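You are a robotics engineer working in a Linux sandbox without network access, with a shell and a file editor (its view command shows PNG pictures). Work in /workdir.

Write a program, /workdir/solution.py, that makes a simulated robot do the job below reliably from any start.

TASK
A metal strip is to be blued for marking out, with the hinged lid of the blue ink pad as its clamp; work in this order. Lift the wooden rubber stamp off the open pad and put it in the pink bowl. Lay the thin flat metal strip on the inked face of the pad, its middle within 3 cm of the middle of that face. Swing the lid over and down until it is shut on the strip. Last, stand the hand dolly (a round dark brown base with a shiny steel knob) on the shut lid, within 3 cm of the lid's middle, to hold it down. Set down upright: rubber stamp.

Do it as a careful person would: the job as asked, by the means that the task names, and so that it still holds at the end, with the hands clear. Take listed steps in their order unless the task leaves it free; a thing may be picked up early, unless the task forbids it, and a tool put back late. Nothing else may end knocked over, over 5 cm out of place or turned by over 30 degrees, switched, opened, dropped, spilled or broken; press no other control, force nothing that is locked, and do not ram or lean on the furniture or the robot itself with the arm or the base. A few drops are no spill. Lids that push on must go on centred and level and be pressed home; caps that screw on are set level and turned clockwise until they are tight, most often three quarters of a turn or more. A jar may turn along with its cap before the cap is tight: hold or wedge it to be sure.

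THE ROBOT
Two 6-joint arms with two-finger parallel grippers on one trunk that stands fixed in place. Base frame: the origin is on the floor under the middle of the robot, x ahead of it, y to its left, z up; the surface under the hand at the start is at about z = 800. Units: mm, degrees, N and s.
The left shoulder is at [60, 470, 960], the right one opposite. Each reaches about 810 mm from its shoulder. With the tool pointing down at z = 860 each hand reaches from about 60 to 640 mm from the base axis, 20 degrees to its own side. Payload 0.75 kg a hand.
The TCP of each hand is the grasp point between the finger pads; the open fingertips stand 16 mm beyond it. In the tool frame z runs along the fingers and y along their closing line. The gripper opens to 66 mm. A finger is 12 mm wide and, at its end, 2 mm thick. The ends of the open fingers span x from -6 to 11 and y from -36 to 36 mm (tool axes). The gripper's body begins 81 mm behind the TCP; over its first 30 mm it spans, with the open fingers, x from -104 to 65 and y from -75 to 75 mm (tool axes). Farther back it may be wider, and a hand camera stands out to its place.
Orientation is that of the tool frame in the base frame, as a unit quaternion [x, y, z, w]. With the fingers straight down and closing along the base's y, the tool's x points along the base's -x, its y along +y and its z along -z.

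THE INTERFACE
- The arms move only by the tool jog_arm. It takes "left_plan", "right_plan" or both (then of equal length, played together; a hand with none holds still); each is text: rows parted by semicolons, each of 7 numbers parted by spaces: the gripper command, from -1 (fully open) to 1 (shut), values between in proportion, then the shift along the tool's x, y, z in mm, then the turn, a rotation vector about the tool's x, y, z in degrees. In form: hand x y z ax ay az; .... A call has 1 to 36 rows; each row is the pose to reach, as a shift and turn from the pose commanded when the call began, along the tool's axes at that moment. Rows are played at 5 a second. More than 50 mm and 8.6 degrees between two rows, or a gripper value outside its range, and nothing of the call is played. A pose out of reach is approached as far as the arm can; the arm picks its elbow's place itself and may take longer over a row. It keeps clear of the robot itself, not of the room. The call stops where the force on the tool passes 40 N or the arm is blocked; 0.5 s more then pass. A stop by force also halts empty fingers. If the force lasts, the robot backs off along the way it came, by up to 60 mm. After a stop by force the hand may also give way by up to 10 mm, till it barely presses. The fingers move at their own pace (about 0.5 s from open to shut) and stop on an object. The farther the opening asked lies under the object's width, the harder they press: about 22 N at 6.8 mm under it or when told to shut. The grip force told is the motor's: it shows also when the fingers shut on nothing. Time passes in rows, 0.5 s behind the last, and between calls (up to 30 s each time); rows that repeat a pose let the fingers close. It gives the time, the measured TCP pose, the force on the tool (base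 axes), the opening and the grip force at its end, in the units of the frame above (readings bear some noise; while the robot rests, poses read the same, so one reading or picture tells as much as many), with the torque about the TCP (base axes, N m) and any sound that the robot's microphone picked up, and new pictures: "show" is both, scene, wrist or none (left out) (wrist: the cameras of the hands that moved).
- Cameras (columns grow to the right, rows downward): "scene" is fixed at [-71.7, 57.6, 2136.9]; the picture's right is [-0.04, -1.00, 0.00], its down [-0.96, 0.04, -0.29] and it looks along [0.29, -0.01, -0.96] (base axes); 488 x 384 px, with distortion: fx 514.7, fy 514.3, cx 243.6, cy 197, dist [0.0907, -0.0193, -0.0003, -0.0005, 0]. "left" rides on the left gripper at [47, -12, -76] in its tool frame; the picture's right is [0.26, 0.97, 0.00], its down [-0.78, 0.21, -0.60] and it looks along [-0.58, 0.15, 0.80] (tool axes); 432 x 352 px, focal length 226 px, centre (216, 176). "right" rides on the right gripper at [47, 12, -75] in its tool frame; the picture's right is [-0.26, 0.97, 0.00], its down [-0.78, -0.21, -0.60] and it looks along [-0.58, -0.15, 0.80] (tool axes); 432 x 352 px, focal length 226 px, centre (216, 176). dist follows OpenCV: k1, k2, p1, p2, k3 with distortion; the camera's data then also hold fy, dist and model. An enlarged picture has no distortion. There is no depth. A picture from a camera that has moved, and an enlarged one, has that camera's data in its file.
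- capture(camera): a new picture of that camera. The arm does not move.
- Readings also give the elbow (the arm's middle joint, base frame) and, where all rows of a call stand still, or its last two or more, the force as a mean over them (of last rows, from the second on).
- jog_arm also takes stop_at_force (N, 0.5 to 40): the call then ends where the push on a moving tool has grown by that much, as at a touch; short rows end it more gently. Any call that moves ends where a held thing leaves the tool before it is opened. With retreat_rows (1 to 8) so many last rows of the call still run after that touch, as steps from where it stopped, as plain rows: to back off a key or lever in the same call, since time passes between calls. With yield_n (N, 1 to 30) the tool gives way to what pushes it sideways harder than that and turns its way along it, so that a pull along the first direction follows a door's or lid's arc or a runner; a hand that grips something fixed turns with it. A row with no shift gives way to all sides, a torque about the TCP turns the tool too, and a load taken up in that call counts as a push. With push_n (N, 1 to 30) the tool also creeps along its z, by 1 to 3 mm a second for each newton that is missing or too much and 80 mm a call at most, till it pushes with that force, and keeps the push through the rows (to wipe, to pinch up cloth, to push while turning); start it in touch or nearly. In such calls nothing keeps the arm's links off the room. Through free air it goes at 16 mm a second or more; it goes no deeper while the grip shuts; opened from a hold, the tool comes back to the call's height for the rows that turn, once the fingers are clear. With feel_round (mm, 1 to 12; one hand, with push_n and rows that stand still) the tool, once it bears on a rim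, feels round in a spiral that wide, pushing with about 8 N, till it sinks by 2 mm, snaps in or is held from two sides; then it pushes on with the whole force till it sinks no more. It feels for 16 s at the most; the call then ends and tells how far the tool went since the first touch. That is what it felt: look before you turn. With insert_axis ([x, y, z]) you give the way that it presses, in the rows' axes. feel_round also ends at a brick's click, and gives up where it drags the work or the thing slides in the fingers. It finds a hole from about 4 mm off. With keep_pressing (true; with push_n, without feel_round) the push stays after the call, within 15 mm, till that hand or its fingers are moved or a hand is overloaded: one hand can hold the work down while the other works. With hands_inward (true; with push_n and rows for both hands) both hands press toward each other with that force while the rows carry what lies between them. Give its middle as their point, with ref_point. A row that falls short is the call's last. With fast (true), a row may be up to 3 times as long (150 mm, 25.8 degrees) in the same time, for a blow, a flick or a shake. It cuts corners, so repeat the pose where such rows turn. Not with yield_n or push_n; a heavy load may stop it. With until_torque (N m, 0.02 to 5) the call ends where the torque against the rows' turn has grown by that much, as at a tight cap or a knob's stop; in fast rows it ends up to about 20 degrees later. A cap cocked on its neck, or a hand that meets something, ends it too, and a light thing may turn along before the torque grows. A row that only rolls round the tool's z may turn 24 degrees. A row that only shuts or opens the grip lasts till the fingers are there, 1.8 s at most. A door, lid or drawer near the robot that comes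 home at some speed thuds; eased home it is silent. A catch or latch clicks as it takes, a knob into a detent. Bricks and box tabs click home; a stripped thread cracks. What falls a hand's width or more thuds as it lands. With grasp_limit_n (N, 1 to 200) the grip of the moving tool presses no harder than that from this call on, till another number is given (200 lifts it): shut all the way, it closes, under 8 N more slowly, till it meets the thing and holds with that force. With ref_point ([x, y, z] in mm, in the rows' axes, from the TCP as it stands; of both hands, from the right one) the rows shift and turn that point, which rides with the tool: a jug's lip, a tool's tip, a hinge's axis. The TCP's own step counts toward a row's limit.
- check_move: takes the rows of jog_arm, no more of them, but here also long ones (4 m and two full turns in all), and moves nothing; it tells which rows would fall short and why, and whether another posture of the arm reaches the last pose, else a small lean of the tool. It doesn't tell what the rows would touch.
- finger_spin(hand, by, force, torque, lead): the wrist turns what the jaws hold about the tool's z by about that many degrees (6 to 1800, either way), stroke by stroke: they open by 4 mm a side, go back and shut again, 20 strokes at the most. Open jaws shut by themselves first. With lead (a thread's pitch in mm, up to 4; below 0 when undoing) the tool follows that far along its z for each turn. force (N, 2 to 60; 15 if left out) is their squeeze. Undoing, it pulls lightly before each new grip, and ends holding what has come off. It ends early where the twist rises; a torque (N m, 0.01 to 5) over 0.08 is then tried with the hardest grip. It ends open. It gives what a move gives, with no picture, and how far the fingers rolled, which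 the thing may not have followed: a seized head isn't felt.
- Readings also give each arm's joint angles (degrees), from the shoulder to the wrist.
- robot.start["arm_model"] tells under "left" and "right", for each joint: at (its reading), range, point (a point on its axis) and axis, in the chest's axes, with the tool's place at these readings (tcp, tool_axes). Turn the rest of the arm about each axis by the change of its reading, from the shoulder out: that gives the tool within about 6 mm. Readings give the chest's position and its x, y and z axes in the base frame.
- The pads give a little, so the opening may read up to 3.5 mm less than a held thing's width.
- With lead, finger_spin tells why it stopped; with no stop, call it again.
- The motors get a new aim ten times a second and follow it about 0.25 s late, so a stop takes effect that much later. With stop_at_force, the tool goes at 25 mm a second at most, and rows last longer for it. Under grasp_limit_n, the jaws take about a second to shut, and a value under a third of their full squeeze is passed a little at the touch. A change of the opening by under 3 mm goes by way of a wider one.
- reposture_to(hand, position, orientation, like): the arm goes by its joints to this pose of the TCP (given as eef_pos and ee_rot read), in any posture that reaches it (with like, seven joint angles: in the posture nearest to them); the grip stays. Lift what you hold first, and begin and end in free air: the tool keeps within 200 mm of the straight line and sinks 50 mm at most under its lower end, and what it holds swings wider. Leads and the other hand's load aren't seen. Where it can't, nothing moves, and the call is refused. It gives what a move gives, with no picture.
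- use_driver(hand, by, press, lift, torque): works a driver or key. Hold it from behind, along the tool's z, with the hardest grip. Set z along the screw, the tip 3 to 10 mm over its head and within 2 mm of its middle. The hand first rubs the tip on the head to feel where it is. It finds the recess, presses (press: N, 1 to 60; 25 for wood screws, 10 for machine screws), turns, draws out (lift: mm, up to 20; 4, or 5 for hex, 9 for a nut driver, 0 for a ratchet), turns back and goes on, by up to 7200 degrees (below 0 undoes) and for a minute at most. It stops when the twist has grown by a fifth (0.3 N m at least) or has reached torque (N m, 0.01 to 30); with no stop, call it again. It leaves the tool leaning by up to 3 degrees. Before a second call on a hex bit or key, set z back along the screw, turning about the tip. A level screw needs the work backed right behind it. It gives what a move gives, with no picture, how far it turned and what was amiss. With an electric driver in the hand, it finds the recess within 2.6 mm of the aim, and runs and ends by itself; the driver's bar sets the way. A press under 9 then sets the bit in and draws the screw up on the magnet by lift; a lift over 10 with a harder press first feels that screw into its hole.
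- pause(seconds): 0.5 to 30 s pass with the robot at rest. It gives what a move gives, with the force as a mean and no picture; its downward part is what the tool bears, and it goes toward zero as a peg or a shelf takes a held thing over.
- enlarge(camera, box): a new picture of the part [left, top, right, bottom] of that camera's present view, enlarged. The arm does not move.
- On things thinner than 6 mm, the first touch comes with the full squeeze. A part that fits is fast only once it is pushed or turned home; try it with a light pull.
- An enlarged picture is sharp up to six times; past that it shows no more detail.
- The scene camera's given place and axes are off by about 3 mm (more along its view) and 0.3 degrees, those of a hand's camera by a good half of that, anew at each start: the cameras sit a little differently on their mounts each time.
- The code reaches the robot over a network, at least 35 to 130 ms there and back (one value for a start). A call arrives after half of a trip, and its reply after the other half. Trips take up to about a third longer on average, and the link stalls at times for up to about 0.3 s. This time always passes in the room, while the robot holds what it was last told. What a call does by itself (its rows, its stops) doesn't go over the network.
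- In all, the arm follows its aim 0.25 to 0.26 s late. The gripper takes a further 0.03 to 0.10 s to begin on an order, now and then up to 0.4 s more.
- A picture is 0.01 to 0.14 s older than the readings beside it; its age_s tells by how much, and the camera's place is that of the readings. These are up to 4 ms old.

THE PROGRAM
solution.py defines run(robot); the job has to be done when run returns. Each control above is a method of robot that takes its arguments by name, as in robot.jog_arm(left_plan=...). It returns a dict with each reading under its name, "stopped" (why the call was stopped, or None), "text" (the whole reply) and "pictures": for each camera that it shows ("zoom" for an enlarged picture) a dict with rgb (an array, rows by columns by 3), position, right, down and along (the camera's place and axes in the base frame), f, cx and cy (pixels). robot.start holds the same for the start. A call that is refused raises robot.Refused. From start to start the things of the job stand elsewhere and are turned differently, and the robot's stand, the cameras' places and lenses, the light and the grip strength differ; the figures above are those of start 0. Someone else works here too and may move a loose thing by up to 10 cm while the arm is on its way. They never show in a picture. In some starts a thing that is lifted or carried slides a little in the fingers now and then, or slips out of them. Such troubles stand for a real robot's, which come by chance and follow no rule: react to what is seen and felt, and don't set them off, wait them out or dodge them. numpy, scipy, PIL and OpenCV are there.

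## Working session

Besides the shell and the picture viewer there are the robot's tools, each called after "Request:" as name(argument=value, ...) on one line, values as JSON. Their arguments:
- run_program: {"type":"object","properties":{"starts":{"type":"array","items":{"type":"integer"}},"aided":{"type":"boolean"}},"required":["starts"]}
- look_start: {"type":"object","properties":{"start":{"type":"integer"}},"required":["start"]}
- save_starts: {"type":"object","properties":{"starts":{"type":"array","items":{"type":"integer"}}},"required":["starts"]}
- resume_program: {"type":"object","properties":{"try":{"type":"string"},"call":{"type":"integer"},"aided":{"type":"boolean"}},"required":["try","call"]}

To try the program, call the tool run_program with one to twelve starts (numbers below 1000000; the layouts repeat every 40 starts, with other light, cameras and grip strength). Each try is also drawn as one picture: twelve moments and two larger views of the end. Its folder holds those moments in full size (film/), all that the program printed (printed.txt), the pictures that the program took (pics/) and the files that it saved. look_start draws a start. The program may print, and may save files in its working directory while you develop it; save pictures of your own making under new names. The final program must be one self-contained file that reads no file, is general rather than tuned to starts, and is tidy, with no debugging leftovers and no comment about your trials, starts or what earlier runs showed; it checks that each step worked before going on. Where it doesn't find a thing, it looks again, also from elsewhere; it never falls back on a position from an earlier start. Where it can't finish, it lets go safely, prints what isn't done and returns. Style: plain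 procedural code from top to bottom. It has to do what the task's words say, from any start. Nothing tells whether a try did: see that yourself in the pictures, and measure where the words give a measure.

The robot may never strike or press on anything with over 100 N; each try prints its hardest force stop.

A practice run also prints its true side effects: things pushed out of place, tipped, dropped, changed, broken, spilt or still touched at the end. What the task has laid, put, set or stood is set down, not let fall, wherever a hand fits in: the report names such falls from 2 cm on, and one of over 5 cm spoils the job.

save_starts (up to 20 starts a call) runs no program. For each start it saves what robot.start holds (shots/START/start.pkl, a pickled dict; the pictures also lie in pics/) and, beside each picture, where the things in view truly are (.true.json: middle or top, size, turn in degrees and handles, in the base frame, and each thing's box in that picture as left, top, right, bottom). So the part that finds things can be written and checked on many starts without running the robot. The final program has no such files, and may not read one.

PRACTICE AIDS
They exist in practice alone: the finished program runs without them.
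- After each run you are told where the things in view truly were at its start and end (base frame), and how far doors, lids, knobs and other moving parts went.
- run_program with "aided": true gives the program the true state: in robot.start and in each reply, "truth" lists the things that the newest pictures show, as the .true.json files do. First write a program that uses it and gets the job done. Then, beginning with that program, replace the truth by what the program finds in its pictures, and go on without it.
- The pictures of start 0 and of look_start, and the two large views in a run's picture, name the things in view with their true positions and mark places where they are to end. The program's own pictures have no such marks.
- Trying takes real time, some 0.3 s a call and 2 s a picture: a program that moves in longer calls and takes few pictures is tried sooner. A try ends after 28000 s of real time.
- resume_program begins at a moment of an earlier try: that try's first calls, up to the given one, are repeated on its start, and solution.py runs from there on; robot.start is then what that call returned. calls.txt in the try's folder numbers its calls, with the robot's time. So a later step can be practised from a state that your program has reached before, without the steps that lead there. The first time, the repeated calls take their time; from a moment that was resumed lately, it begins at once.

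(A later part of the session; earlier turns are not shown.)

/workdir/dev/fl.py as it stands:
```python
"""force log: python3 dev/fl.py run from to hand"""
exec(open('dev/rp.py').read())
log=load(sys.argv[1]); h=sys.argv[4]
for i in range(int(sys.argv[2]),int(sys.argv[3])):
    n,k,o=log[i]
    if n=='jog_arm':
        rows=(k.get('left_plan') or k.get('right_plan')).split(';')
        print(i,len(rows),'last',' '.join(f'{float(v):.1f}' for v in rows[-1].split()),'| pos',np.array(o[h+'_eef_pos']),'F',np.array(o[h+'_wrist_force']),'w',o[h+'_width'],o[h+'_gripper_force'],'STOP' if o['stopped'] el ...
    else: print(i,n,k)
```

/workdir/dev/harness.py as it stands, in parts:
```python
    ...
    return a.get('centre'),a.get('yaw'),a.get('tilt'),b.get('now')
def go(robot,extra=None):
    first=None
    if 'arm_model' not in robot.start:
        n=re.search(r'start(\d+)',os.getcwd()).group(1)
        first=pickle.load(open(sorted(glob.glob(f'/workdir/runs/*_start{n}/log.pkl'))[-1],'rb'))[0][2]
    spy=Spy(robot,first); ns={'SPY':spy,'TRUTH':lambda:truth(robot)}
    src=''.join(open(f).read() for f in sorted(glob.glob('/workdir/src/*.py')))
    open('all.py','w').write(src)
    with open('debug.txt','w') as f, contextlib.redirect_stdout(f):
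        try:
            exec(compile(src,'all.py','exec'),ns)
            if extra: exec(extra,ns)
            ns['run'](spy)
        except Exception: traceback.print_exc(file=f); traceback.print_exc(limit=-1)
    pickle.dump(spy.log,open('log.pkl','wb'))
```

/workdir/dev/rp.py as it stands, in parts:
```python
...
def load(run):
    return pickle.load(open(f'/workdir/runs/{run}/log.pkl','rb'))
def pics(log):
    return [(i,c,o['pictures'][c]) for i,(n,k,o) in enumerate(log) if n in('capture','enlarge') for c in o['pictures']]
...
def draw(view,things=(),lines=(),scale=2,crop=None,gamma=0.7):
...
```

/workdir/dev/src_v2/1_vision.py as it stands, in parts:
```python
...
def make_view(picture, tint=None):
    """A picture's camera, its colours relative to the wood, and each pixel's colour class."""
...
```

Request:
run_program(starts=[42,58,66,74,45,48,65,75])

```text
start 42: the program ran to its end; ended at 275 s after 177 calls; force stops 0; side effects: none; picture: runs/018_start42/film.png
truly, at the start (base frame, mm): rubber stamp middle [561.0, -50.0, 851.0], turned -90.0 degrees; pink bowl top [699.0, -232.0, 804.0], turned 154.0 degrees; aluminium offcut middle [582.0, 106.0, 801.0], turned -90.0 degrees; ink pad middle [571.0, -50.0, 806.0], turned -90.0 degrees; ink pad lid middle [632.0, -50.0, 841.0], turned to 120.6 degrees (shut 0.0, open 170.0); hand dolly middle [353.0, -182.0, 831.0], turned -114.0 degrees
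truly, at the end (base frame, mm): rubber stamp middle [698.0, -233.0, 842.0], turned -108.0 degrees; pink bowl top [700.0, -232.0, 804.0], turned 154.0 degrees; aluminium offcut middle [517.0, -39.0, 814.0], turned -56.0 degrees; ink pad middle [524.0, -44.0, 806.0], turned -100.0 degrees; ink pad lid middle [523.0, -44.0, 817.0], turned to 1.0 degrees (shut 0.0, open 170.0); hand dolly middle [353.0, -182.0, 831.0], turned -114.0 degrees
truly, parts that move: ink pad lid turns from 0 (shut) to 170 (open) degrees: 120.6 at the start, 1 to 124.8 on the way, 1 at the end

start 58: the program ran to its end; ended at 201 s after 149 calls; force stops 0; side effects: none; picture: runs/018_start58/film.png
truly, at the start (base frame, mm): rubber stamp middle [548.0, 50.0, 851.0], turned -90.0 degrees; pink bowl top [644.0, -189.0, 804.0], turned 10.0 degrees; aluminium offcut middle [490.0, 71.0, 801.0], turned -90.0 degrees; ink pad middle [558.0, 50.0, 806.0], turned -90.0 degrees; ink pad lid middle [619.0, 50.0, 841.0], turned to 120.6 degrees (shut 0.0, open 170.0); hand dolly middle [363.0, -1.0, 831.0], turned -176.0 degrees
truly, at the end (base frame, mm): rubber stamp middle [644.0, -190.0, 842.0], turned -133.0 degrees; ink pad middle [523.0, 57.0, 806.0], turned -81.0 degrees; ink pad lid middle [523.0, 57.0, 816.0], turned to 0.5 degrees (shut 0.0, open 170.0); hand dolly middle [523.0, 57.0, 850.0], turned -160.0 degrees
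truly, parts that move: ink pad lid turns from 0 (shut) to 170 (open) degrees: 120.6 at the start, 0.3 to 122.9 on the way, 0.5 at the end

start 66: the program ran to its end; ended at 164 s after 110 calls; force stops 0; side effects: none; picture: runs/018_start66/film.png
truly, at the start (base frame, mm): rubber stamp middle [560.0, -50.0, 851.0], turned -90.0 degrees; pink bowl top [704.0, -230.0, 804.0], turned 177.0 degrees; aluminium offcut middle [650.0, 178.0, 801.0], turned -90.0 degrees; ink pad middle [570.0, -50.0, 806.0], turned -90.0 degrees; ink pad lid middle [631.0, -50.0, 841.0], turned to 120.6 degrees (shut 0.0, open 170.0); hand dolly middle [433.0, -293.0, 831.0], turned -139.0 degrees; pink bowl middle [704.0, -230.0, 828.0], turned 177.0 degrees
truly, at the end (base frame, mm): rubber stamp middle [707.0, -227.0, 842.0], turned -110.0 degrees; pink bowl top [705.0, -229.0, 804.0], turned 177.0 degrees; aluminium offcut middle [567.0, 227.0, 801.0], turned -97.0 degrees; ink pad middle [570.0, -50.0, 806.0], turned -90.0 degrees; ink pad lid middle [631.0, -50.0, 841.0], turned to 120.6 degrees (shut 0.0, open 170.0); hand dolly middle [433.0, -293.0, 831.0], turned -139.0 degrees
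truly, parts that move: ink pad lid turns from 0 (shut) to 170 (open) degrees: 120.6 at the start, 120.6 to 120.6 on the way, 120.6 at the end

start 74: the program ran to its end; ended at 108 s after 94 calls; force stops 0; side effects: none; picture: runs/018_start74/film.png
truly, at the start (base frame, mm): rubber stamp middle [493.0, -50.0, 851.0], turned -90.0 degrees; pink bowl top [670.0, -187.0, 804.0], turned 6.0 degrees; aluminium offcut middle [568.0, 21.0, 801.0], turned -90.0 degrees; ink pad middle [503.0, -50.0, 806.0], turned -90.0 degrees; ink pad lid middle [564.0, -50.0, 841.0], turned to 120.6 degrees (shut 0.0, open 170.0); hand dolly middle [312.0, -236.0, 831.0], turned -142.0 degrees; pink bowl middle [670.0, -187.0, 828.0], turned 6.0 degrees; wood chip middle [653.0, 120.0, 802.0], turned -90.0 degrees
truly, at the end (base frame, mm): rubber stamp middle [669.0, -187.0, 842.0], turned -110.0 degrees; pink bowl top [670.0, -187.0, 804.0], turned 6.0 degrees; aluminium offcut middle [492.0, -50.0, 814.0], turned -29.0 degrees; ink pad middle [500.0, -50.0, 806.0], turned -88.0 degrees; ink pad lid middle [555.0, -48.0, 845.0], turned to 108.2 degrees (shut 0.0, open 170.0); hand dolly middle [312.0, -236.0, 831.0], turned -142.0 degrees
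truly, parts that move: ink pad lid turns from 0 (shut) to 170 (open) degrees: 120.6 at the start, 108.1 to 121.5 on the way, 108.2 at the end

start 45: the program ran to its end; ended at 137 s after 110 calls; force stops 0; side effects: offcut tipped; picture: runs/018_start45/film.png
truly, at the start (base frame, mm): rubber stamp middle [490.0, 161.0, 851.0], turned -90.0 degrees; pink bowl top [614.0, -70.0, 804.0], turned 0.0 degrees; aluminium offcut middle [580.0, 303.0, 801.0], turned -90.0 degrees; ink pad middle [500.0, 161.0, 806.0], turned -90.0 degrees; ink pad lid middle [561.0, 161.0, 841.0], turned to 120.6 degrees (shut 0.0, open 170.0); hand dolly middle [380.0, -41.0, 831.0], turned 87.0 degrees; pink bowl middle [614.0, -70.0, 828.0], turned 0.0 degrees
truly, at the end (base frame, mm): rubber stamp middle [616.0, -67.0, 842.0], turned -125.0 degrees; aluminium offcut middle [485.0, 145.0, 814.0], turned -13.0 degrees; ink pad middle [500.0, 162.0, 806.0], turned -90.0 degrees; ink pad lid middle [562.0, 161.0, 840.0], turned to 121.0 degrees (shut 0.0, open 170.0); hand dolly middle [380.0, -41.0, 831.0], turned 87.0 degrees
truly, parts that move: ink pad lid turns from 0 (shut) to 170 (open) degrees: 120.6 at the start, 120.6 to 121 on the way, 121 at the end

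start 48: the program ran to its end; ended at 170 s after 127 calls; force stops 0; side effects: none; picture: runs/018_start48/film.png
truly, at the start (base frame, mm): rubber stamp middle [355.0, 50.0, 851.0], turned -90.0 degrees; pink bowl top [567.0, -172.0, 804.0], turned 17.0 degrees; aluminium offcut middle [275.0, 100.0, 801.0], turned -90.0 degrees; ink pad middle [365.0, 50.0, 806.0], turned -90.0 degrees; ink pad lid middle [426.0, 50.0, 841.0], turned to 120.6 degrees (shut 0.0, open 170.0); hand dolly middle [271.0, 35.0, 831.0], turned 21.0 degrees; wood chip middle [515.0, 220.0, 802.0], turned -90.0 degrees; pink bowl middle [567.0, -172.0, 828.0], turned 17.0 degrees
truly, at the end (base frame, mm): rubber stamp middle [566.0, -169.0, 842.0], turned -117.0 degrees; pink bowl top [569.0, -171.0, 804.0], turned 17.0 degrees; ink pad middle [367.0, 50.0, 806.0], turned -89.0 degrees; ink pad lid middle [366.0, 50.0, 816.0], turned to 0.6 degrees (shut 0.0, open 170.0); hand dolly middle [367.0, 50.0, 850.0], turned 31.0 degrees; wood chip middle [515.0, 220.0, 802.0], turned -90.0 degrees
truly, parts that move: ink pad lid turns from 0 (shut) to 170 (open) degrees: 120.6 at the start, 0.2 to 121.8 on the way, 0.6 at the end

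start 65: the program ran to its end; ended at 49 s after 55 calls; force stops 0; side effects: stamp tipped; stamp was dropped, not set down; rubber stamp was let fall 5 cm into its place; picture: runs/018_start65/film.png
truly, at the start (base frame, mm): rubber stamp middle [337.0, 100.0, 851.0], turned -90.0 degrees; pink bowl top [516.0, -59.0, 804.0], turned 17.0 degrees; aluminium offcut middle [309.0, 302.0, 801.0], turned -90.0 degrees; ink pad middle [347.0, 100.0, 806.0], turned -90.0 degrees; ink pad lid middle [408.0, 100.0, 841.0], turned to 120.6 degrees (shut 0.0, open 170.0); hand dolly middle [312.0, -77.0, 831.0], turned -52.0 degrees; pink bowl middle [516.0, -59.0, 828.0], turned 17.0 degrees; wood chip middle [497.0, 270.0, 802.0], turned -90.0 degrees
truly, at the end (base frame, mm): rubber stamp middle [417.0, 63.0, 829.0], turned -101.0 degrees; pink bowl top [516.0, -59.0, 804.0], turned 17.0 degrees; aluminium offcut middle [309.0, 302.0, 801.0], turned -90.0 degrees; ink pad middle [346.0, 100.0, 806.0], turned -89.0 degrees; ink pad lid middle [422.0, 101.0, 812.0], turned to 170.0 degrees (shut 0.0, open 170.0); hand dolly middle [312.0, -77.0, 831.0], turned -52.0 degrees; wood chip middle [497.0, 270.0, 802.0], turned -90.0 degrees
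truly, parts that move: ink pad lid turns from 0 (shut) to 170 (open) degrees: 120.6 at the start, 120.6 to 170 on the way, 170 at the end

start 75: the program ran to its end; ended at 264 s after 186 calls; force stops 0; side effects: none; picture: runs/018_start75/film.png
truly, at the start (base frame, mm): rubber stamp middle [530.0, 50.0, 851.0], turned -90.0 degrees; pink bowl top [656.0, -150.0, 804.0], turned -132.0 degrees; aluminium offcut middle [623.0, 212.0, 801.0], turned -90.0 degrees; ink pad middle [540.0, 50.0, 806.0], turned -90.0 degrees; ink pad lid middle [601.0, 50.0, 841.0], turned to 120.6 degrees (shut 0.0, open 170.0); hand dolly middle [443.0, -151.0, 831.0], turned -119.0 degrees; wood chip middle [690.0, 220.0, 802.0], turned -90.0 degrees
truly, at the end (base frame, mm): rubber stamp middle [657.0, -150.0, 842.0], turned -107.0 degrees; aluminium offcut middle [506.0, 50.0, 814.0], turned -34.0 degrees; ink pad middle [514.0, 51.0, 806.0], turned -84.0 degrees; ink pad lid middle [514.0, 51.0, 817.0], turned to 1.0 degrees (shut 0.0, open 170.0); hand dolly middle [443.0, -151.0, 831.0], turned -119.0 degrees; large loaf tin set middle [645.0, -500.0, 855.0], turned -90.0 degrees
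truly, parts that move: ink pad lid turns from 0 (shut) to 170 (open) degrees: 120.6 at the start, 1 to 121.8 on the way, 1 at the end
```

```bash
cd /workdir; cat > dev/dbg.sh <<'E'
#!/bin/bash
# condensed debug: dbg.sh run [from-pattern]
f=runs/$1/debug.txt
if [ -n "$2" ]; then sed -n "/$2/,\$p" $f; else cat $f; fi | grep -v "^  locate [a-z]* [0-9]" | awk '/^  scene/{ if (seen[$2 $3 $4]++==0 ) print; next} {print}' | cut -c1-170
E
chmod +x dev/dbg.sh; for s in 65 45; do echo "=== $s"; dev/dbg.sh 018_start$s; done; echo === 74; dev/dbg.sh 018_start74 "STEP lid"
```

```text
=== 65
  scene pad [349.4  97.  800. ] 0.0 119.88 0.86
  scene bowl [516.3 -61.4 800. ] 0.0 0.0 0.77
  scene stamp [340.6  97.3 813. ] -3.5 0.0 0.9
  scene strip [312.2 299.5 800. ] -0.2 0.0 0.99
  scene dolly [314.3 -80.5 800. ] -0.0 0.0 0.83
STEP stamp 1 clock 6.0
pick stamp right 24.0 z [ 18.   36.5 -91.4] [ 30.3  27.1 -91.4] 28.0 [516.3 -61.4 804. ]
  sight stamp [-0.6 -1.   0.5] [-0.   0.  -0.6] 0.91
  sight stamp [-1.6 -0.3 -0. ] [-0.  -0.   1.1] 0.69
  miss [-0.2 -1.6 -0.8]
  width 28.1 22.4
  hold [5.4 0.2 6.1] [ 2.2 -3.   1.2] 0.67 28.1
!! stopped 21 stopped in row 9 (right hand): the held thing left the tool; the commanded pose is now the measured one
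  hold [ 6.  -0.8  5.8] [ 1.5  1.3 -0.8] 0.04 0.0
  scene pad [348.4  96.4 800. ] 0.2 137.66 0.77
  scene bowl [516.1 -61.6 800. ] -0.0 0.0 0.76
  scene stamp [430.7  55.1 800. ] 88.5 0.0 0.58
STEP stamp 2 clock 35.1
  scene pad [348.4  96.5 800. ] 0.1 137.94 0.77
  scene stamp [430.8  55.2 800. ] 87.8 0.0 0.57
STEP stamp 3 clock 35.1
  scene stamp [430.7  54.9 800. ] 88.3 0.0 0.59
STEP stamp 4 clock 35.1
  scene stamp [430.8  55.  800. ] 88.7 0.0 0.58
STEP stamp 5 clock 35.1
STEP stamp 6 clock 35.1
  scene pad [348.3  96.4 800. ] 0.3 138.2 0.76
  scene stamp [430.7  55.  800. ] 88.6 0.0 0.58
Not done: the stamp does not stand in the bowl
Not done: the strip does not lie on the pad
Not done: the lid is not shut
Not done: the dolly does not stand on the lid
=== 45
  scene pad [505.5 158.2 800. ] 0.0 119.55 0.87
  scene bowl [619.8 -70.2 800. ] -0.0 0.0 0.85
  scene stamp [495.  158.7 813. ] 0.2 0.0 0.98
  scene strip [584.6 300.9 800. ] 0.2 0.0 1.0
  scene dolly [385.9 -43.8 800. ] -0.0 0.0 0.94
STEP stamp 1 clock 5.8
pick stamp left 50.0 z [   0.   -0. -100.] [  -0.   -0. -100.] 28.0 [400.  80. 800.]
  sight stamp [ 1.3  0.4 -0.7] [ 0.  -0.  -0.4] 0.98
  sight stamp [ 1.7 -0.  -0.5] [ 0.  -0.  -0.1] 0.81
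  sight stamp [-0.3 -0.1 -0.4] [ 0.  -0.   0.1] 0.82
  miss [-1.5 -1.1  0.2]
  width 25.7 33.2
  hold [4.6 0.5 2.2] [ 0.2 -1.1  0.9] 0.77 25.7
  hold [ 4.7 -0.2  1. ] [-0.  -0.   0.2] 0.82 25.7
  touch True [-0.3 -1.6  1.1] tilt 0.5
  scene pad [506.  159.1 800. ] -0.3 119.65 0.88
  scene stamp [396.3  78.5 800. ] -14.2 0.0 1.0
STEP stamp 2 clock 44.9
pick stamp right 40.0 z [ 33.6  54.8 -76.6] [ 52.3  37.4 -76.6] 28.0 [619.8 -70.2 804. ]
  sight stamp [-1.8 -1.8  0.9] [-0.   0.  -1.6] 0.81
  sight stamp [-0.6 -0.5 -0.8] [ 0.   0.  -3.7] 0.82
  miss [-0.4 -0.2 -1.1]
  width 27.9 32.8
  hold [3.  1.6 4. ] [ 3.9 -0.2  1.1] 0.71 27.9
  hold [4.8 0.8 8.1] [ 2.2  1.  -3. ] 0.7 27.6
  sight bowl [-0.1 -2.4 -0.3] [ 0.  0. -0.] 0.79
  touch True [ 2.3 -0.5  0.5] tilt 0.7
  scene bowl [620.6 -69.5 800. ] 0.0 0.0 0.84
  scene stamp [622.9 -69.  804. ] 145.6 0.0 0.99
STEP strip 1 clock 81.0
pick strip left 0.2 z [   0.   -0. -100.] [  -0.    0. -100.] 16.0 [506.  159.1 813. ]
  sight strip [-0.3 -0.2  0.3] [ 0.   0.  -0.1] 1.0
  sight strip [ 0.3 -0.5 -1. ] [0.  0.  0.1] 1.0
  miss [ 0.1  0.9 -1.4]
  width 14.9 29.9
  hold [ 3.8 -0.3 18.9] [0.6 0.2 1. ] 0.91 14.9
!! stopped 82 stopped in row 16 (left hand): the held thing left the tool; the commanded pose is now the measured one
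  hold [ 3.8 -0.3 18.9] [ 0. -0. -0.] 0.0 0.0
  scene stamp [622.9 -68.9 804. ] -34.5 0.0 0.99
  scene strip [490.  142.6 813. ] 77.2 0.0 1.0
STEP strip 2 clock 116.8
STEP strip 3 clock 116.8
  scene pad [505.9 159.1 800. ] -0.3 119.73 0.87
  scene bowl [620.6 -69.6 800. ] 0.0 0.0 0.84
  scene stamp [623. -69. 804.] -34.5 0.0 0.99
  scene strip [490.  142.5 813. ] 77.1 0.0 1.0
STEP strip 4 clock 116.8
  scene stamp [622.8 -69.  804. ] -34.6 0.0 0.99
STEP strip 5 clock 116.8
  scene bowl [620.5 -69.5 800. ] 0.0 0.0 0.84
STEP strip 6 clock 116.8
  scene pad [506. 159. 800.] -0.3 119.69 0.86
Not done: the strip does not lie on the pad
Not done: the lid is not shut
Not done: the dolly does not stand on the lid
=== 74
```

```bash
cd /workdir && echo === 74; tail -32 runs/018_start74/debug.txt | cut -c1-150;  echo === 66; dev/dbg.sh 018_start66 "STEP strip 1" | head -50; for s in 42 75; do echo === $s; dev/dbg.sh 018_start$s "STEP lid 1" | grep -v "scene \(bowl\|stamp\|strip\)" | head -64; done
```

```text
=== 74
  scene pad [499.1 -46.6 800. ] 2.1 108.22 0.99
  scene bowl [ 669.6 -180.5  800. ] -0.0 0.0 0.81
  scene stamp [ 669.1 -182.9  804. ] 160.7 0.0 0.84
  scene strip [490.2 -47.1 813. ] 60.9 0.0 1.0
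  scene dolly [ 310.1 -233.6  800. ] 0.0 0.0 0.9
STEP strip 3 clock 88.2
  scene pad [499.1 -46.6 800. ] 2.1 108.23 0.99
  scene bowl [ 669.8 -180.5  800. ] -0.0 0.0 0.81
  scene stamp [ 669. -183.  804.] -19.2 0.0 0.84
  scene strip [490.2 -47.  813. ] 61.0 0.0 1.0
  scene dolly [ 310.1 -233.5  800. ] 0.0 0.0 0.9
STEP strip 4 clock 88.2
  scene pad [499.1 -46.6 800. ] 2.1 108.17 0.99
  scene bowl [ 669.7 -180.5  800. ] -0.0 0.0 0.81
  scene stamp [ 669. -183.  804.] 160.9 0.0 0.85
  scene strip [490.2 -47.  813. ] 61.0 0.0 1.0
  scene dolly [ 310.1 -233.6  800. ] 0.0 0.0 0.9
STEP strip 5 clock 88.2
  scene pad [499.1 -46.5 800. ] 2.1 108.16 0.99
  scene bowl [ 669.7 -180.5  800. ] -0.0 0.0 0.81
  scene stamp [ 669. -183.  804.] -19.3 0.0 0.84
  scene strip [490.2 -47.1 813. ] 60.9 0.0 1.0
  scene dolly [ 310.2 -233.6  800. ] 0.0 0.0 0.9
STEP strip 6 clock 88.2
  scene pad [499.1 -46.6 800. ] 2.1 108.18 0.99
  scene bowl [ 669.8 -180.5  800. ] -0.0 0.0 0.82
  scene stamp [ 669.  -182.9  804. ] 160.8 0.0 0.85
  scene strip [490.2 -47.  813. ] 60.9 0.0 1.0
  scene dolly [ 310.1 -233.6  800. ] 0.0 0.0 0.9
Not done: the strip does not lie on the pad
Not done: the lid is not shut
Not done: the dolly does not stand on the lid
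=== 66
STEP strip 1 clock 43.0
pick strip left 73.9 z [ 74.3  -0.1 -66.9] [ 52.  -53.1 -66.9] 50.0 [572.2 -53.3 813. ]
  sight strip [ 1.4 -0.8  0. ] [ 0.   0.  -2.6] 0.9
  sight strip [ 0.2 -0.2  0. ] [-0.   0.   0.1] 0.03
  scene pad [572.1 -53.4 800. ] -0.1 119.45 0.94
  scene bowl [ 706. -231.  800.] 0.0 0.0 0.81
  scene stamp [ 711.9 -231.9  804. ] -20.1 0.0 0.86
  scene strip [569.5 224.  800. ] -7.0 0.0 1.0
  scene dolly [ 434.8 -296.6  800. ] 0.0 0.0 0.98
STEP strip 2 clock 63.4
pick strip left 52.1 z [ -9.1 -73.8 -66.9] [ 52.  -53.1 -66.9] 16.0 [572.1 -53.4 813. ]
  locate left None [  5.9 -17.    1. ] [ 4.1 -1.7  0.4]
  locate left None [  5.9 -17.    1. ] [ 4.1 -1.7  0.4]
  sight strip [-0.  0. -0.] [ 0. -0. -0.] 0.01
  scene bowl [ 705.9 -231.1  800. ] 0.0 0.0 0.82
  scene strip [569.5 223.9 800. ] 172.9 0.0 1.0
  scene dolly [ 434.7 -296.7  800. ] 0.0 0.0 0.98
STEP strip 3 clock 83.0
pick strip left 52.1 z [ -9.2 -73.7 -66.9] [ 52.  -53.1 -66.9] 16.0 [572.1 -53.4 813. ]
  locate left None [  5.9 -17.    1. ] [ 4.1 -1.7  0.4]
  locate left None [  5.9 -17.    1. ] [ 4.1 -1.7  0.4]
  sight strip [ 0.  0. -0.] [ 0.  0. -0.] 0.01
  scene pad [572.1 -53.5 800. ] -0.1 119.44 0.94
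STEP strip 4 clock 102.4
pick strip left 52.1 z [ -9.3 -73.7 -66.9] [ 52.  -53.1 -66.9] 16.0 [572.1 -53.5 813. ]
  locate left None [  5.9 -17.    1. ] [ 4.1 -1.7  0.4]
  locate left None [  5.9 -17.    1. ] [ 4.1 -1.7  0.4]
  sight strip [ 0. -0.  0.] [-0.  0. -0.] 0.01
STEP strip 5 clock 122.0
pick strip left 52.1 z [ -9.3 -73.7 -66.9] [ 52.  -53.1 -66.9] 16.0 [572.1 -53.4 813. ]
  locate left None [  5.9 -17.    1. ] [ 4.1 -1.7  0.4]
  locate left None [  5.9 -17.    1. ] [ 4.1 -1.7  0.4]
  sight strip [-0. -0.  0.] [-0.  0. -0.] 0.01
  scene stamp [ 712.  -231.8  804. ] -20.2 0.0 0.85
  scene strip [569.5 224.1 800. ] 172.9 0.0 1.0
STEP strip 6 clock 141.7
pick strip left 52.1 z [ -9.2 -73.7 -66.9] [ 52.  -53.1 -66.9] 16.0 [572.1 -53.5 813. ]
  locate left None [  5.9 -17.    1. ] [ 4.1 -1.7  0.4]
  locate left None [  5.9 -17.    1. ] [ 4.1 -1.7  0.4]
  sight strip [ 0. -0.  0.] [-0. -0. -0.] 0.01
Not done: the strip does not lie on the pad
Not done: the lid is not shut
Not done: the dolly does not stand on the lid
=== 42
STEP lid 1 clock 84.1
lid right 189.7 first [ 63.9  52.9 -55.9] 24.7 last [ 33.   66.6 -66.9] 
  locate right None [ 1.9  1.5 -0.8] [-1.9 -0.2  2.4]
  sight pad [ 1.7 -0.7 -1.9] [-0.5  0.  -0.8] 0.82
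  locate right None [ 1.9  1.5 -0.8] [-1.9 -0.2  2.4]
  sight pad [ 0.6 -1.7  1.2] [ 1.1 -0.3  1.4] 0.84
  start [1.3 0.2 0.7] 
  end [ 0.3 -1.4 -1.8] 
  scene pad [558.3 -47.4 800. ] -2.4 123.35 0.91
  scene dolly [ 351.6 -180.7  800. ] 0.0 0.0 0.85
STEP lid 2 clock 112.8
lid right 162.3 first [ 60.1  51.  -61.6] 30.3 last [ 30.1  62.6 -71.9] 
  sight pad [ 2.1 -2.1 -1.6] [-0.   0.   0.1] 0.83
  sight pad [-2.2  3.1  0.5] [-0.   0.  -0.3] 0.83
  start [ 0.1 -0.3  0.9] 
  end [ 0.5  0.2 -1.9] 
  scene pad [537.3 -46.5 800. ] -5.8 118.32 0.92
STEP lid 3 clock 140.9
lid right 112.3 first [ 44.1  59.8 -66.9] 42.5 last [ 14.9  67.8 -71.9] 
  sight pad [ 0.3  0.1 -2.6] [-0.   0.  -0.7] 0.73
  sight pad [ 1.1  1.4 -0.1] [0.  0.  0.3] 0.84
  start [-0.1  0.1  1.3] 
  end [-0.8  0.2 -0.1] 
  scene pad [525.6 -45.2 800. ] -10.2 90.58 0.98
STEP lid 4 clock 167.8
lid right 28.7 first [ 25.8  58.9 -76.6] 61.2 last [ 21.2  48.5 -84.8] 
  sight pad [ 0.1 -0.7 -1.3] [-0. -0.  0.] 0.91
  sight pad [ 0.9  3.5 -5.2] [-0.  -0.  -0.4] 0.78
  start [-0.3  0.3 -0.5] 
  end [1.4 2.6 1.8] 
  scene pad [525.3 -41.5 800. ] 170.7 17.69 0.95
STEP lid 5 clock 200.2
lid right 19.3 first [ 25.2  23.2 -94. ] 88.1 last [ 25.2  23.2 -94. ] 
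  sight pad [-1.1 -1.5 -1.5] [-0.  -0.   0.1] 0.79
  sight pad [0.8 2.1 0.2] [-0.  -0.   1.6] 0.64
  start [-1.2  0.2 -0.4] 
  end [ 2.6  0.9 -2.4] 
  scene pad [524.7 -40.1 800. ] 170.5 18.39 0.95
STEP lid 6 clock 245.0
lid right 19.8 first [ 25.1  23.2 -94. ] 88.0 last [ 25.1  23.2 -94. ] 
  scene pad [524.7 -40.3 800. ] 170.8 18.13 0.95
Not done: the lid is not shut
Not done: the dolly does not stand on the lid
=== 75
STEP lid 1 clock 85.9
lid left 130.5 first [ 47.7 -62.7 -61.6] 34.6 last [ 15.9 -67.6 -71.9] 
  locate left None [-3.2  0.2  6.8] [-2.3 -1.5  2.5]
  sight pad [ 0.9 -7.8 -1.9] [1.3 0.5 2.1] 0.79
  sight pad [-1.5  7.8  0. ] [ 0.   0.  -0.7] 0.8
  start [1.1 1.  0. ] 
  end [-0.7 -2.4  2.1] 
  scene pad [519.7  54.2 800. ] 4.7 107.74 1.0
  scene dolly [ 443.8 -147.3  800. ] -0.0 0.0 0.89
STEP lid 2 clock 113.2
lid left 78.4 first [ 16.2 -77.1 -61.6] 59.1 last [ 10.9 -51.9 -84.8] 
  sight pad [-0.1 -0.  -1.7] [0.  0.  0.6] 0.92
  locate left None [-0.3  5.1  4.4] [-0.2 -0.1  3.8]
  sight pad [ 1.9 -1.8 -0.6] [0.7 0.3 0.2] 0.77
  start [0.7 0.9 0.1] 
  end [-0.6  0.5  0.4] 
  scene pad [515.9  53.3 800. ] 6.8 76.69 0.99
STEP lid 3 clock 142.5
lid left 21.1 first [ 11.8 -57.6 -80.9] 69.4 last [  9.4 -46.  -88.3] 
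  sight pad [ 0.3  0.5 -1.9] [ 0.  -0.   0.2] 0.88
  locate left None [-0.8  0.7  6.6] [-1.2 -1.   3.4]
  sight pad [-0.1 -0.9  1.1] [ 0.2 -0.7  0. ] 0.93
  start [-0.4 -0.6  0.8] 
  end [ 2.2 -1.9  1.5] 
  scene pad [513.4  56.1 800. ] 5.9 0.0 1.0
STEP dolly 1 clock 171.4
pick dolly right 51.0 z [ 60.4  22.  -76.6] [ 42.   48.7 -76.6] 36.0 [513.4  56.1 819. ]
  sight dolly [ 0.3  0.4 -0. ] [ 0.  0. -0.] 0.54
  scene pad [513.6  56.1 800. ] 5.9 0.0 1.0
STEP dolly 2 clock 186.1
pick dolly right 51.0 z [ 32.1  55.7 -76.6] [ 42.   48.7 -76.6] 36.0 [513.6  56.1 819. ]
  sight dolly [-0.4 -0.2  0. ] [-0.  0. -0.] 0.57
STEP dolly 3 clock 201.9
pick dolly right 51.0 z [ 60.4  22.  -76.6] [ 42.   48.7 -76.6] 36.0 [513.4  56.1 819. ]
  sight dolly [0.  0.7 0.1] [ 0.  0. -0.] 0.55
  scene dolly [ 443.9 -147.5  800. ] -0.0 0.0 0.9
STEP dolly 4 clock 216.4
pick dolly right 51.0 z [ 32.1  55.7 -76.6] [ 42.   48.7 -76.6] 36.0 [513.4  56.1 819. ]
  sight dolly [ 0.1  0.1 -0.2] [-0.  0. -0.] 0.58
  scene pad [513.4  56.2 800. ] 6.0 0.0 0.99
STEP dolly 5 clock 232.1
pick dolly right 51.0 z [ 32.1  55.7 -76.6] [ 42.   48.7 -76.6] 36.0 [513.4  56.2 819. ]
  sight dolly [-0.1  0.2 -0.1] [-0.  0. -0.] 0.59
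  scene pad [513.8  55.9 800. ] -173.6 0.0 0.98
STEP dolly 6 clock 247.9
pick dolly right 51.0 z [ 60.4  22.  -76.6] [ 42.   48.7 -76.6] 36.0 [513.8  55.9 819. ]
  sight dolly [ 0.3  0.6 -0. ] [ 0.  0. -0.] 0.51
Not done: the dolly does not stand on the lid
```

View /workdir/runs/018_start65/film.png

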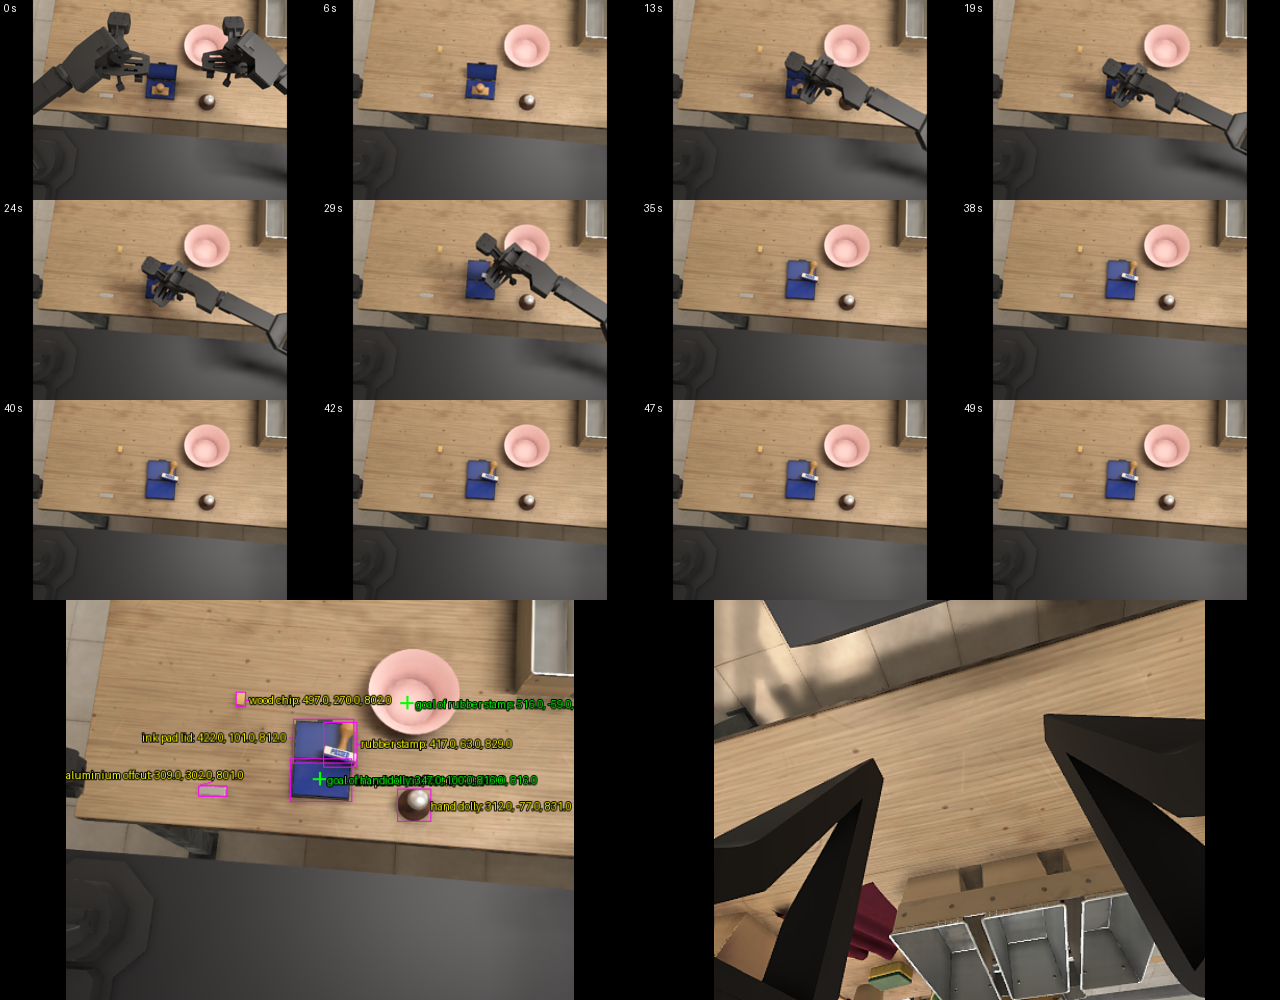

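```bash
cd /workdir && python3 dev/fl.py 018_start65 15 25 right; cat > dev/x.py <<'E'
exec(open('dev/rp.py').read())
for run,i,h in (('018_start65',21,'right'),('018_start45',82,'left')):
    log=load(run); n,k,o=log[i]; prev=log[i-1][2]
    p=np.array(prev[h+'_eef_pos']); R=Rotation.from_quat(prev[h+'_ee_rot']).as_matrix()
    rows=np.array([[float(v) for v in r.split()] for r in k[h+'_plan'].split(';')])
    print(run,len(rows),'rows; t',prev['clock'],o['clock'],'end',o[h+'_eef_pos'])
    print(' '.join(f"{j+1}:{(p+R@r[1:4]).round().astype(int)}" for j,r in enumerate(rows)))
    print([l for l in o['text'].split('\n') if not l.startswith(('left_','right_','chest'))])
E
python3 dev/x.py; cat runs/018_start65/calls.txt | sed -n 18,24p | cut -c1-200; ls runs/018_start65 runs/018_start65/pics | head -40
```

```text
15 1 last -0.8 12.9 0.2 23.2 0.2 2.7 -0.0 | pos [335.2 100.1 876.5] F [-11.4 -25.7  -1.8] w 58.0 0.0 
16 1 last -0.8 -13.0 2.1 -23.8 -0.8 -3.0 -0.1 | pos [334.7 101.7 880.6] F [13.1 27.1 -1.1] w 58.0 0.2 
17 capture {'camera': 'right'}
18 5 last 1.0 0.0 0.0 0.0 0.0 0.0 0.0 | pos [333.8 101.  881.9] F [-1.4 -4.7  0.3] w 28.1 22.4 
19 3 last 1.0 -13.4 1.2 -24.2 -0.0 -0.3 -0.0 | pos [333.5 101.6 902.3] F [-0.9 -0.2 -8.4] w 28.1 22.6 
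20 capture {'camera': 'right'}
21 20 last 1.0 38.4 -237.8 -30.6 7.6 5.6 20.4 | pos [377.7  63.6 955.7] F [5.9 9.6 6.1] w 0.0 17.8 STOP
22 capture {'camera': 'right'}
23 5 last 0.3 0.0 0.0 0.0 0.0 0.0 0.0 | pos [377.9  64.2 954.7] F [ 0.6 -0.7  1.7] w 22.1 0.0 
24 5 last 0.3 -21.9 2.8 -85.1 -0.3 -2.6 -0.1 | pos [ 369.5   52.9 1016.7] F [-3.1 -1.2 -9.1] w 22.1 0.2 
18 22.7 s jog_arm
19 23.9 s jog_arm
20 23.9 s capture
21 26.7 s jog_arm
22 26.7 s capture
23 29.2 s jog_arm
24 30.8 s jog_arm
runs/018_start65:
all.py
calls.txt
debug.txt
film
film.png
log.pkl
pics
printed.txt
solution.py

runs/018_start65/pics:
000_left.json
000_left.png
000_right.json
000_right.png
000_scene.json
000_scene.png
004_scene.json
004_scene.png
005_zoom.json
005_zoom.png
006_zoom.json
006_zoom.png
007_zoom.json
007_zoom.png
008_zoom.json
008_zoom.png
011_right.json
011_right.png
013_right.json
013_right.png
020_right.json
020_right.png
023_right.json
023_right.png
026_right.json
026_right.png
032_scene.json
032_scene.pngTraceback (most recent call last):
  File "/workdir/dev/x.py", line 4, in <module>
    p=np.array(prev[h+'_eef_pos']); R=Rotation.from_quat(prev[h+'_ee_rot']).as_matrix()
               ~~~~^^^^^^^^^^^^^^
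KeyError: 'right_eef_pos'
```

```bash
cd /workdir && sed -i 's/log\[i-1\]\[2\]/log[i-2][2]/' dev/x.py && python3 dev/x.py; python3 dev/fl.py 018_start65 9 18 right
```

```text
018_start65 20 rows; t 23.9 26.7 end [377.7, 63.6, 955.7]
1:[333 102 904] 2:[346  89 900] 3:[355  78 905] 4:[362  77 920] 5:[368  72 929] 6:[373  68 938] 7:[378  63 947] 8:[389  54 957] 9:[397  42 951] 10:[408  32 951] 11:[418  23 950] 12:[429  14 950] 13:[439   5 948] 14:[451  -3 943] 15:[461 -14 905] 16:[473 -22 911] 17:[483 -32 911] 18:[494 -41 909] 19:[504 -50 906] 20:[515 -60 907]
['clock: 26.7', "right joints allow a turn about the tool's z of: [170.0, -180.0]", 'stopped in row 9 (right hand): the held thing left the tool; the commanded pose is now the measured one']
018_start45 16 rows; t 104.8 109.6 end [500.4, 165.2, 861.2]
1:[581 301 842] 2:[572 290 839] 3:[565 278 841] 4:[566 273 859] 5:[563 270 871] 6:[562 267 884] 7:[558 261 893] 8:[555 256 902] 9:[546 245 897] 10:[540 233 897] 11:[529 223 862] 12:[522 212 852] 13:[515 201 842] 14:[508 189 833] 15:[504 176 840] 16:[497 165 840]
['clock: 109.6', "left joints allow a turn about the tool's z of: [170.0, -170.0]", 'stopped in row 16 (left hand): the held thing left the tool; the commanded pose is now the measured one']
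9 capture {'camera': 'right'}
10 1 last -1.0 -12.9 7.6 -22.5 0.1 -4.3 4.0 | pos [332.2  90.  948.7] F [14.5 26.8  3.7] w 66.0 0.0 
11 capture {'camera': 'right'}
12 8 last -0.8 36.6 0.6 92.2 0.1 3.3 0.9 | pos [334.4 102.5 876.3] F [2.2 4.  5.2] w 58.0 0.1 
13 1 last -0.8 -16.2 -2.1 -28.9 -0.6 -3.0 0.1 | pos [336.4 102.1 881. ] F [11.7 24.1 -1.2] w 58.0 0.1 
14 1 last -0.8 2.1 1.2 1.3 0.7 0.2 -0.2 | pos [336.5 100.2 881. ] F [12.3 25.4 -2.4] w 58.0 0.1 
15 1 last -0.8 12.9 0.2 23.2 0.2 2.7 -0.0 | pos [335.2 100.1 876.5] F [-11.4 -25.7  -1.8] w 58.0 0.0 
16 1 last -0.8 -13.0 2.1 -23.8 -0.8 -3.0 -0.1 | pos [334.7 101.7 880.6] F [13.1 27.1 -1.1] w 58.0 0.2 
17 capture {'camera': 'right'}
```

```bash
cd /workdir && cat dev/v3.py; cat dev/v2.py; python3 - <<'E'
exec(open('dev/rp.py').read())
for run in ('018_start75','018_start66'):
    log=load(run); print(run,[(i,c) for i,c,p in pics(log) if c in('left','right')][-16:])
E
```

```text
exec(open('dev/rp.py').read())
def hv(log,i,c,p):
    now=[o for n,k,o in log[:i] if 'left_eef_pos' in o][-1]
    first=[q for q in pics(log) if q[1]==c][0][2]
    rig=make_rig(types.SimpleNamespace(start=log[0][2],capture=lambda camera:{'pictures':{c:p}})); rig['now']=now; rig['map']=build_map(log,i); rig['tint'][c]=make_view(first)['tint']
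    return rig,hand_view(rig,c)
if __name__=='__main__':
  ims=[]
  for a in sys.argv[1:]:
    run,n=a.split(':'); log=load(run); i,c,p=[q for q in pics(log) if q[0]>=int(n)][0]
    rig,v=hv(log,i,c,p)
    im=draw(v,scale=1,gamma=0.5)
    u=np.stack(np.meshgrid(np.arange(432),np.arange(352)),-1).reshape(-1,2)
    pts=v['p']+np.c_[(u-v['centre'])/v['f'],np.ones(len(u))]@v['R'].T*400
    m=in_sight(v,pts).reshape(352,432).astype(np.uint8)
    cv2.drawContours(im,cv2.findContours(m,cv2.RETR_LIST,cv2.CHAIN_APPROX_NONE)[0],-1,(0,255,0),1); ims.append(im)
  cv2.imwrite('dev/a.png',np.hstack(ims))
exec(open('dev/rp.py').read())
COL={'wood':(120,170,210),'blue':(255,60,0),'brown':(20,40,140),'orange':(0,140,255),'pink':(220,150,255),'steel':(255,255,255),'black':(0,0,0)}
def classes(v): return sum(v['is'][k][...,None]*np.array(c,float) for k,c in COL.items()).astype(np.uint8)
if __name__=='__main__':
    ims=[]
    for a in sys.argv[1:]:
        run,n=a.split(':'); P=pics(load(run)); i,c,p=[q for q in P if q[0]>=int(n)][0]
        first=[q for q in P if q[1]==('scene' if c=='zoom' else c)][0][2]
        v=make_view(p,make_view(first)['tint'])
        ims.append(cv2.resize(np.vstack([p['rgb'][:,:,::-1],classes(v)]),(330,540),interpolation=cv2.INTER_AREA))
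    cv2.imwrite('dev/a.png',np.hstack(ims))
018_start75 [(94, 'left'), (104, 'left'), (106, 'left'), (109, 'left'), (122, 'right'), (124, 'right'), (133, 'right'), (135, 'right'), (144, 'right'), (146, 'right'), (155, 'right'), (157, 'right'), (166, 'right'), (168, 'right'), (177, 'right'), (179, 'right')]
018_start66 [(15, 'right'), (18, 'right'), (20, 'right'), (37, 'left'), (39, 'left'), (42, 'left'), (52, 'left'), (54, 'left'), (64, 'left'), (66, 'left'), (76, 'left'), (78, 'left'), (88, 'left'), (90, 'left'), (100, 'left'), (102, 'left')]
```

```bash
cd /workdir && python3 - <<'E'
p='dev/harness.py'; s=open(p).read()
s=s.replace('''def go(robot,extra=None):''','''def record(ns,index,rec):
    """note every hand view's pose and every sighting, for offline tests"""
    def light(v): return {k:v[k] for k in ('p','R','fingers','located','tint')}
    hv,si,ch=ns['hand_view'],ns['sight'],ns['check_hold']
    def hand_view(rig,hand):
        before=rig[hand]['shift'],rig[hand]['twist']
        v=hv(rig,hand); v['index']=index()
        rec.append(dict(what='view',i=v['index'],hand=hand,view=light(v),before=before,after=(rig[hand]['shift'],rig[hand]['twist']),things=dict(rig['things']),held=rig[hand].get('held'),tool=ns['tool_pose'](rig,hand))); return v
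    def sight(view,thing,*a):
        r=si(view,thing,*a); rec.append(dict(what='sight',i=view['index'],view=light(view),thing=thing,seen=r)); return r
    ns.update(hand_view=hand_view,sight=sight)
def go(robot,extra=None):''')
s=s.replace('''            if extra: exec(extra,ns)
''','''            record(ns,lambda:len(spy.log)-1,rec)
            if extra: exec(extra,ns)
''').replace("    open('all.py','w').write(src)\n","    open('all.py','w').write(src); rec=[]\n")
s=s.replace("    pickle.dump(spy.log,open('log.pkl','wb'))","    pickle.dump(spy.log,open('log.pkl','wb')); pickle.dump(rec,open('rec.pkl','wb'))")
open(p,'w').write(s)
open('dev/replay.py','w').write('''import sys,pickle,contextlib,io; sys.path.insert(0,'dev'); import harness
class Fake:
    Refused=KeyError
    def __init__(s,log): s.log=log; s.i=0; s.start=log[0][2]
    def __getattr__(s,n):
        def g(**k):
            s.i+=1; assert s.log[s.i][0]==n,(s.i,n); return s.log[s.i][2]
        return g
for run in sys.argv[1:]:
    r=Fake(pickle.load(open(f'runs/{run}/log.pkl','rb'))); ns={'TRUTH':lambda:''}; rec=[]
    exec(open(f'runs/{run}/all.py').read(),ns); harness.record(ns,lambda:r.i,rec)
    with contextlib.redirect_stdout(io.StringIO()): ns['run'](r)
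    pickle.dump(rec,open(f'runs/{run}/rec.pkl','wb')); print(run,r.i,len(r.log)-1,len(rec))
''')
s=open('dev/rp.py').read()
s+='''def recs(run,what):
    """recorded views or sightings with their views rebuilt by the present code"""
    log=load(run); out=[]
    for r in pickle.load(open(f'/workdir/runs/{run}/rec.pkl','rb')):
        if r['what']==what:
            r['pic']=list(log[r['i']][2]['pictures'].items())[0]; r['run']=run
            r['first']=[q for q in pics(log) if q[1]==r['pic'][0]][0][2]; out.append(r)
    return out
def rebuild(r):
    v=make_view(r['pic'][1],make_view(r['first'])['tint']); v.update({k:r['view'][k] for k in ('p','R','fingers','located')}); return v
COL={'wood':(120,170,210),'blue':(255,60,0),'brown':(20,40,140),'orange':(0,140,255),'pink':(220,150,255),'steel':(255,255,255),'black':(0,0,0)}
def classes(v): return sum(v['is'][k][...,None]*np.array(c,float) for k,c in COL.items()).astype(np.uint8)
def montage(ims,cols,size=None):
    ims=[cv2.resize(i,size,interpolation=cv2.INTER_AREA) if size else i for i in ims]
    while len(ims)%cols: ims.append(ims[0]*0)
    cv2.imwrite('/workdir/dev/a.png',np.vstack([np.hstack(ims[i:i+cols]) for i in range(0,len(ims),cols)]))
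'''
open('dev/rp.py','w').write(s)
E
export OMP_NUM_THREADS=1; (python3 dev/replay.py 017_start0 018_start42 018_start58 018_start66 018_start74 & python3 dev/replay.py 017_start6 018_start45 018_start48 018_start65 018_start75; wait)
cat > dev/x.py <<'E'
exec(open('dev/rp.py').read())
ims=[]
A=[r for r in recs('018_start75','sight') if r['thing']['kind']=='dolly'][:1]+[r for r in recs('018_start66','sight') if r['thing']['kind']=='strip'][:3]
for r in A:
    v=rebuild(r); ims.append(draw(v,[r['thing']],scale=1)[::-1,::-1])
for r in A: ims.append(classes(rebuild(r))[::-1,::-1])
montage(ims,4,(380,310))
E
python3 dev/x.py
```

```text
017_start0 134 134 37
018_start42 177 177 44
018_start58 149 149 41
018_start66 110 110 28
018_start74 94 94 18
017_start6 163 163 50
018_start45 110 110 24
018_start48 127 127 36
018_start65 55 55 7
018_start75 186 186 51
```

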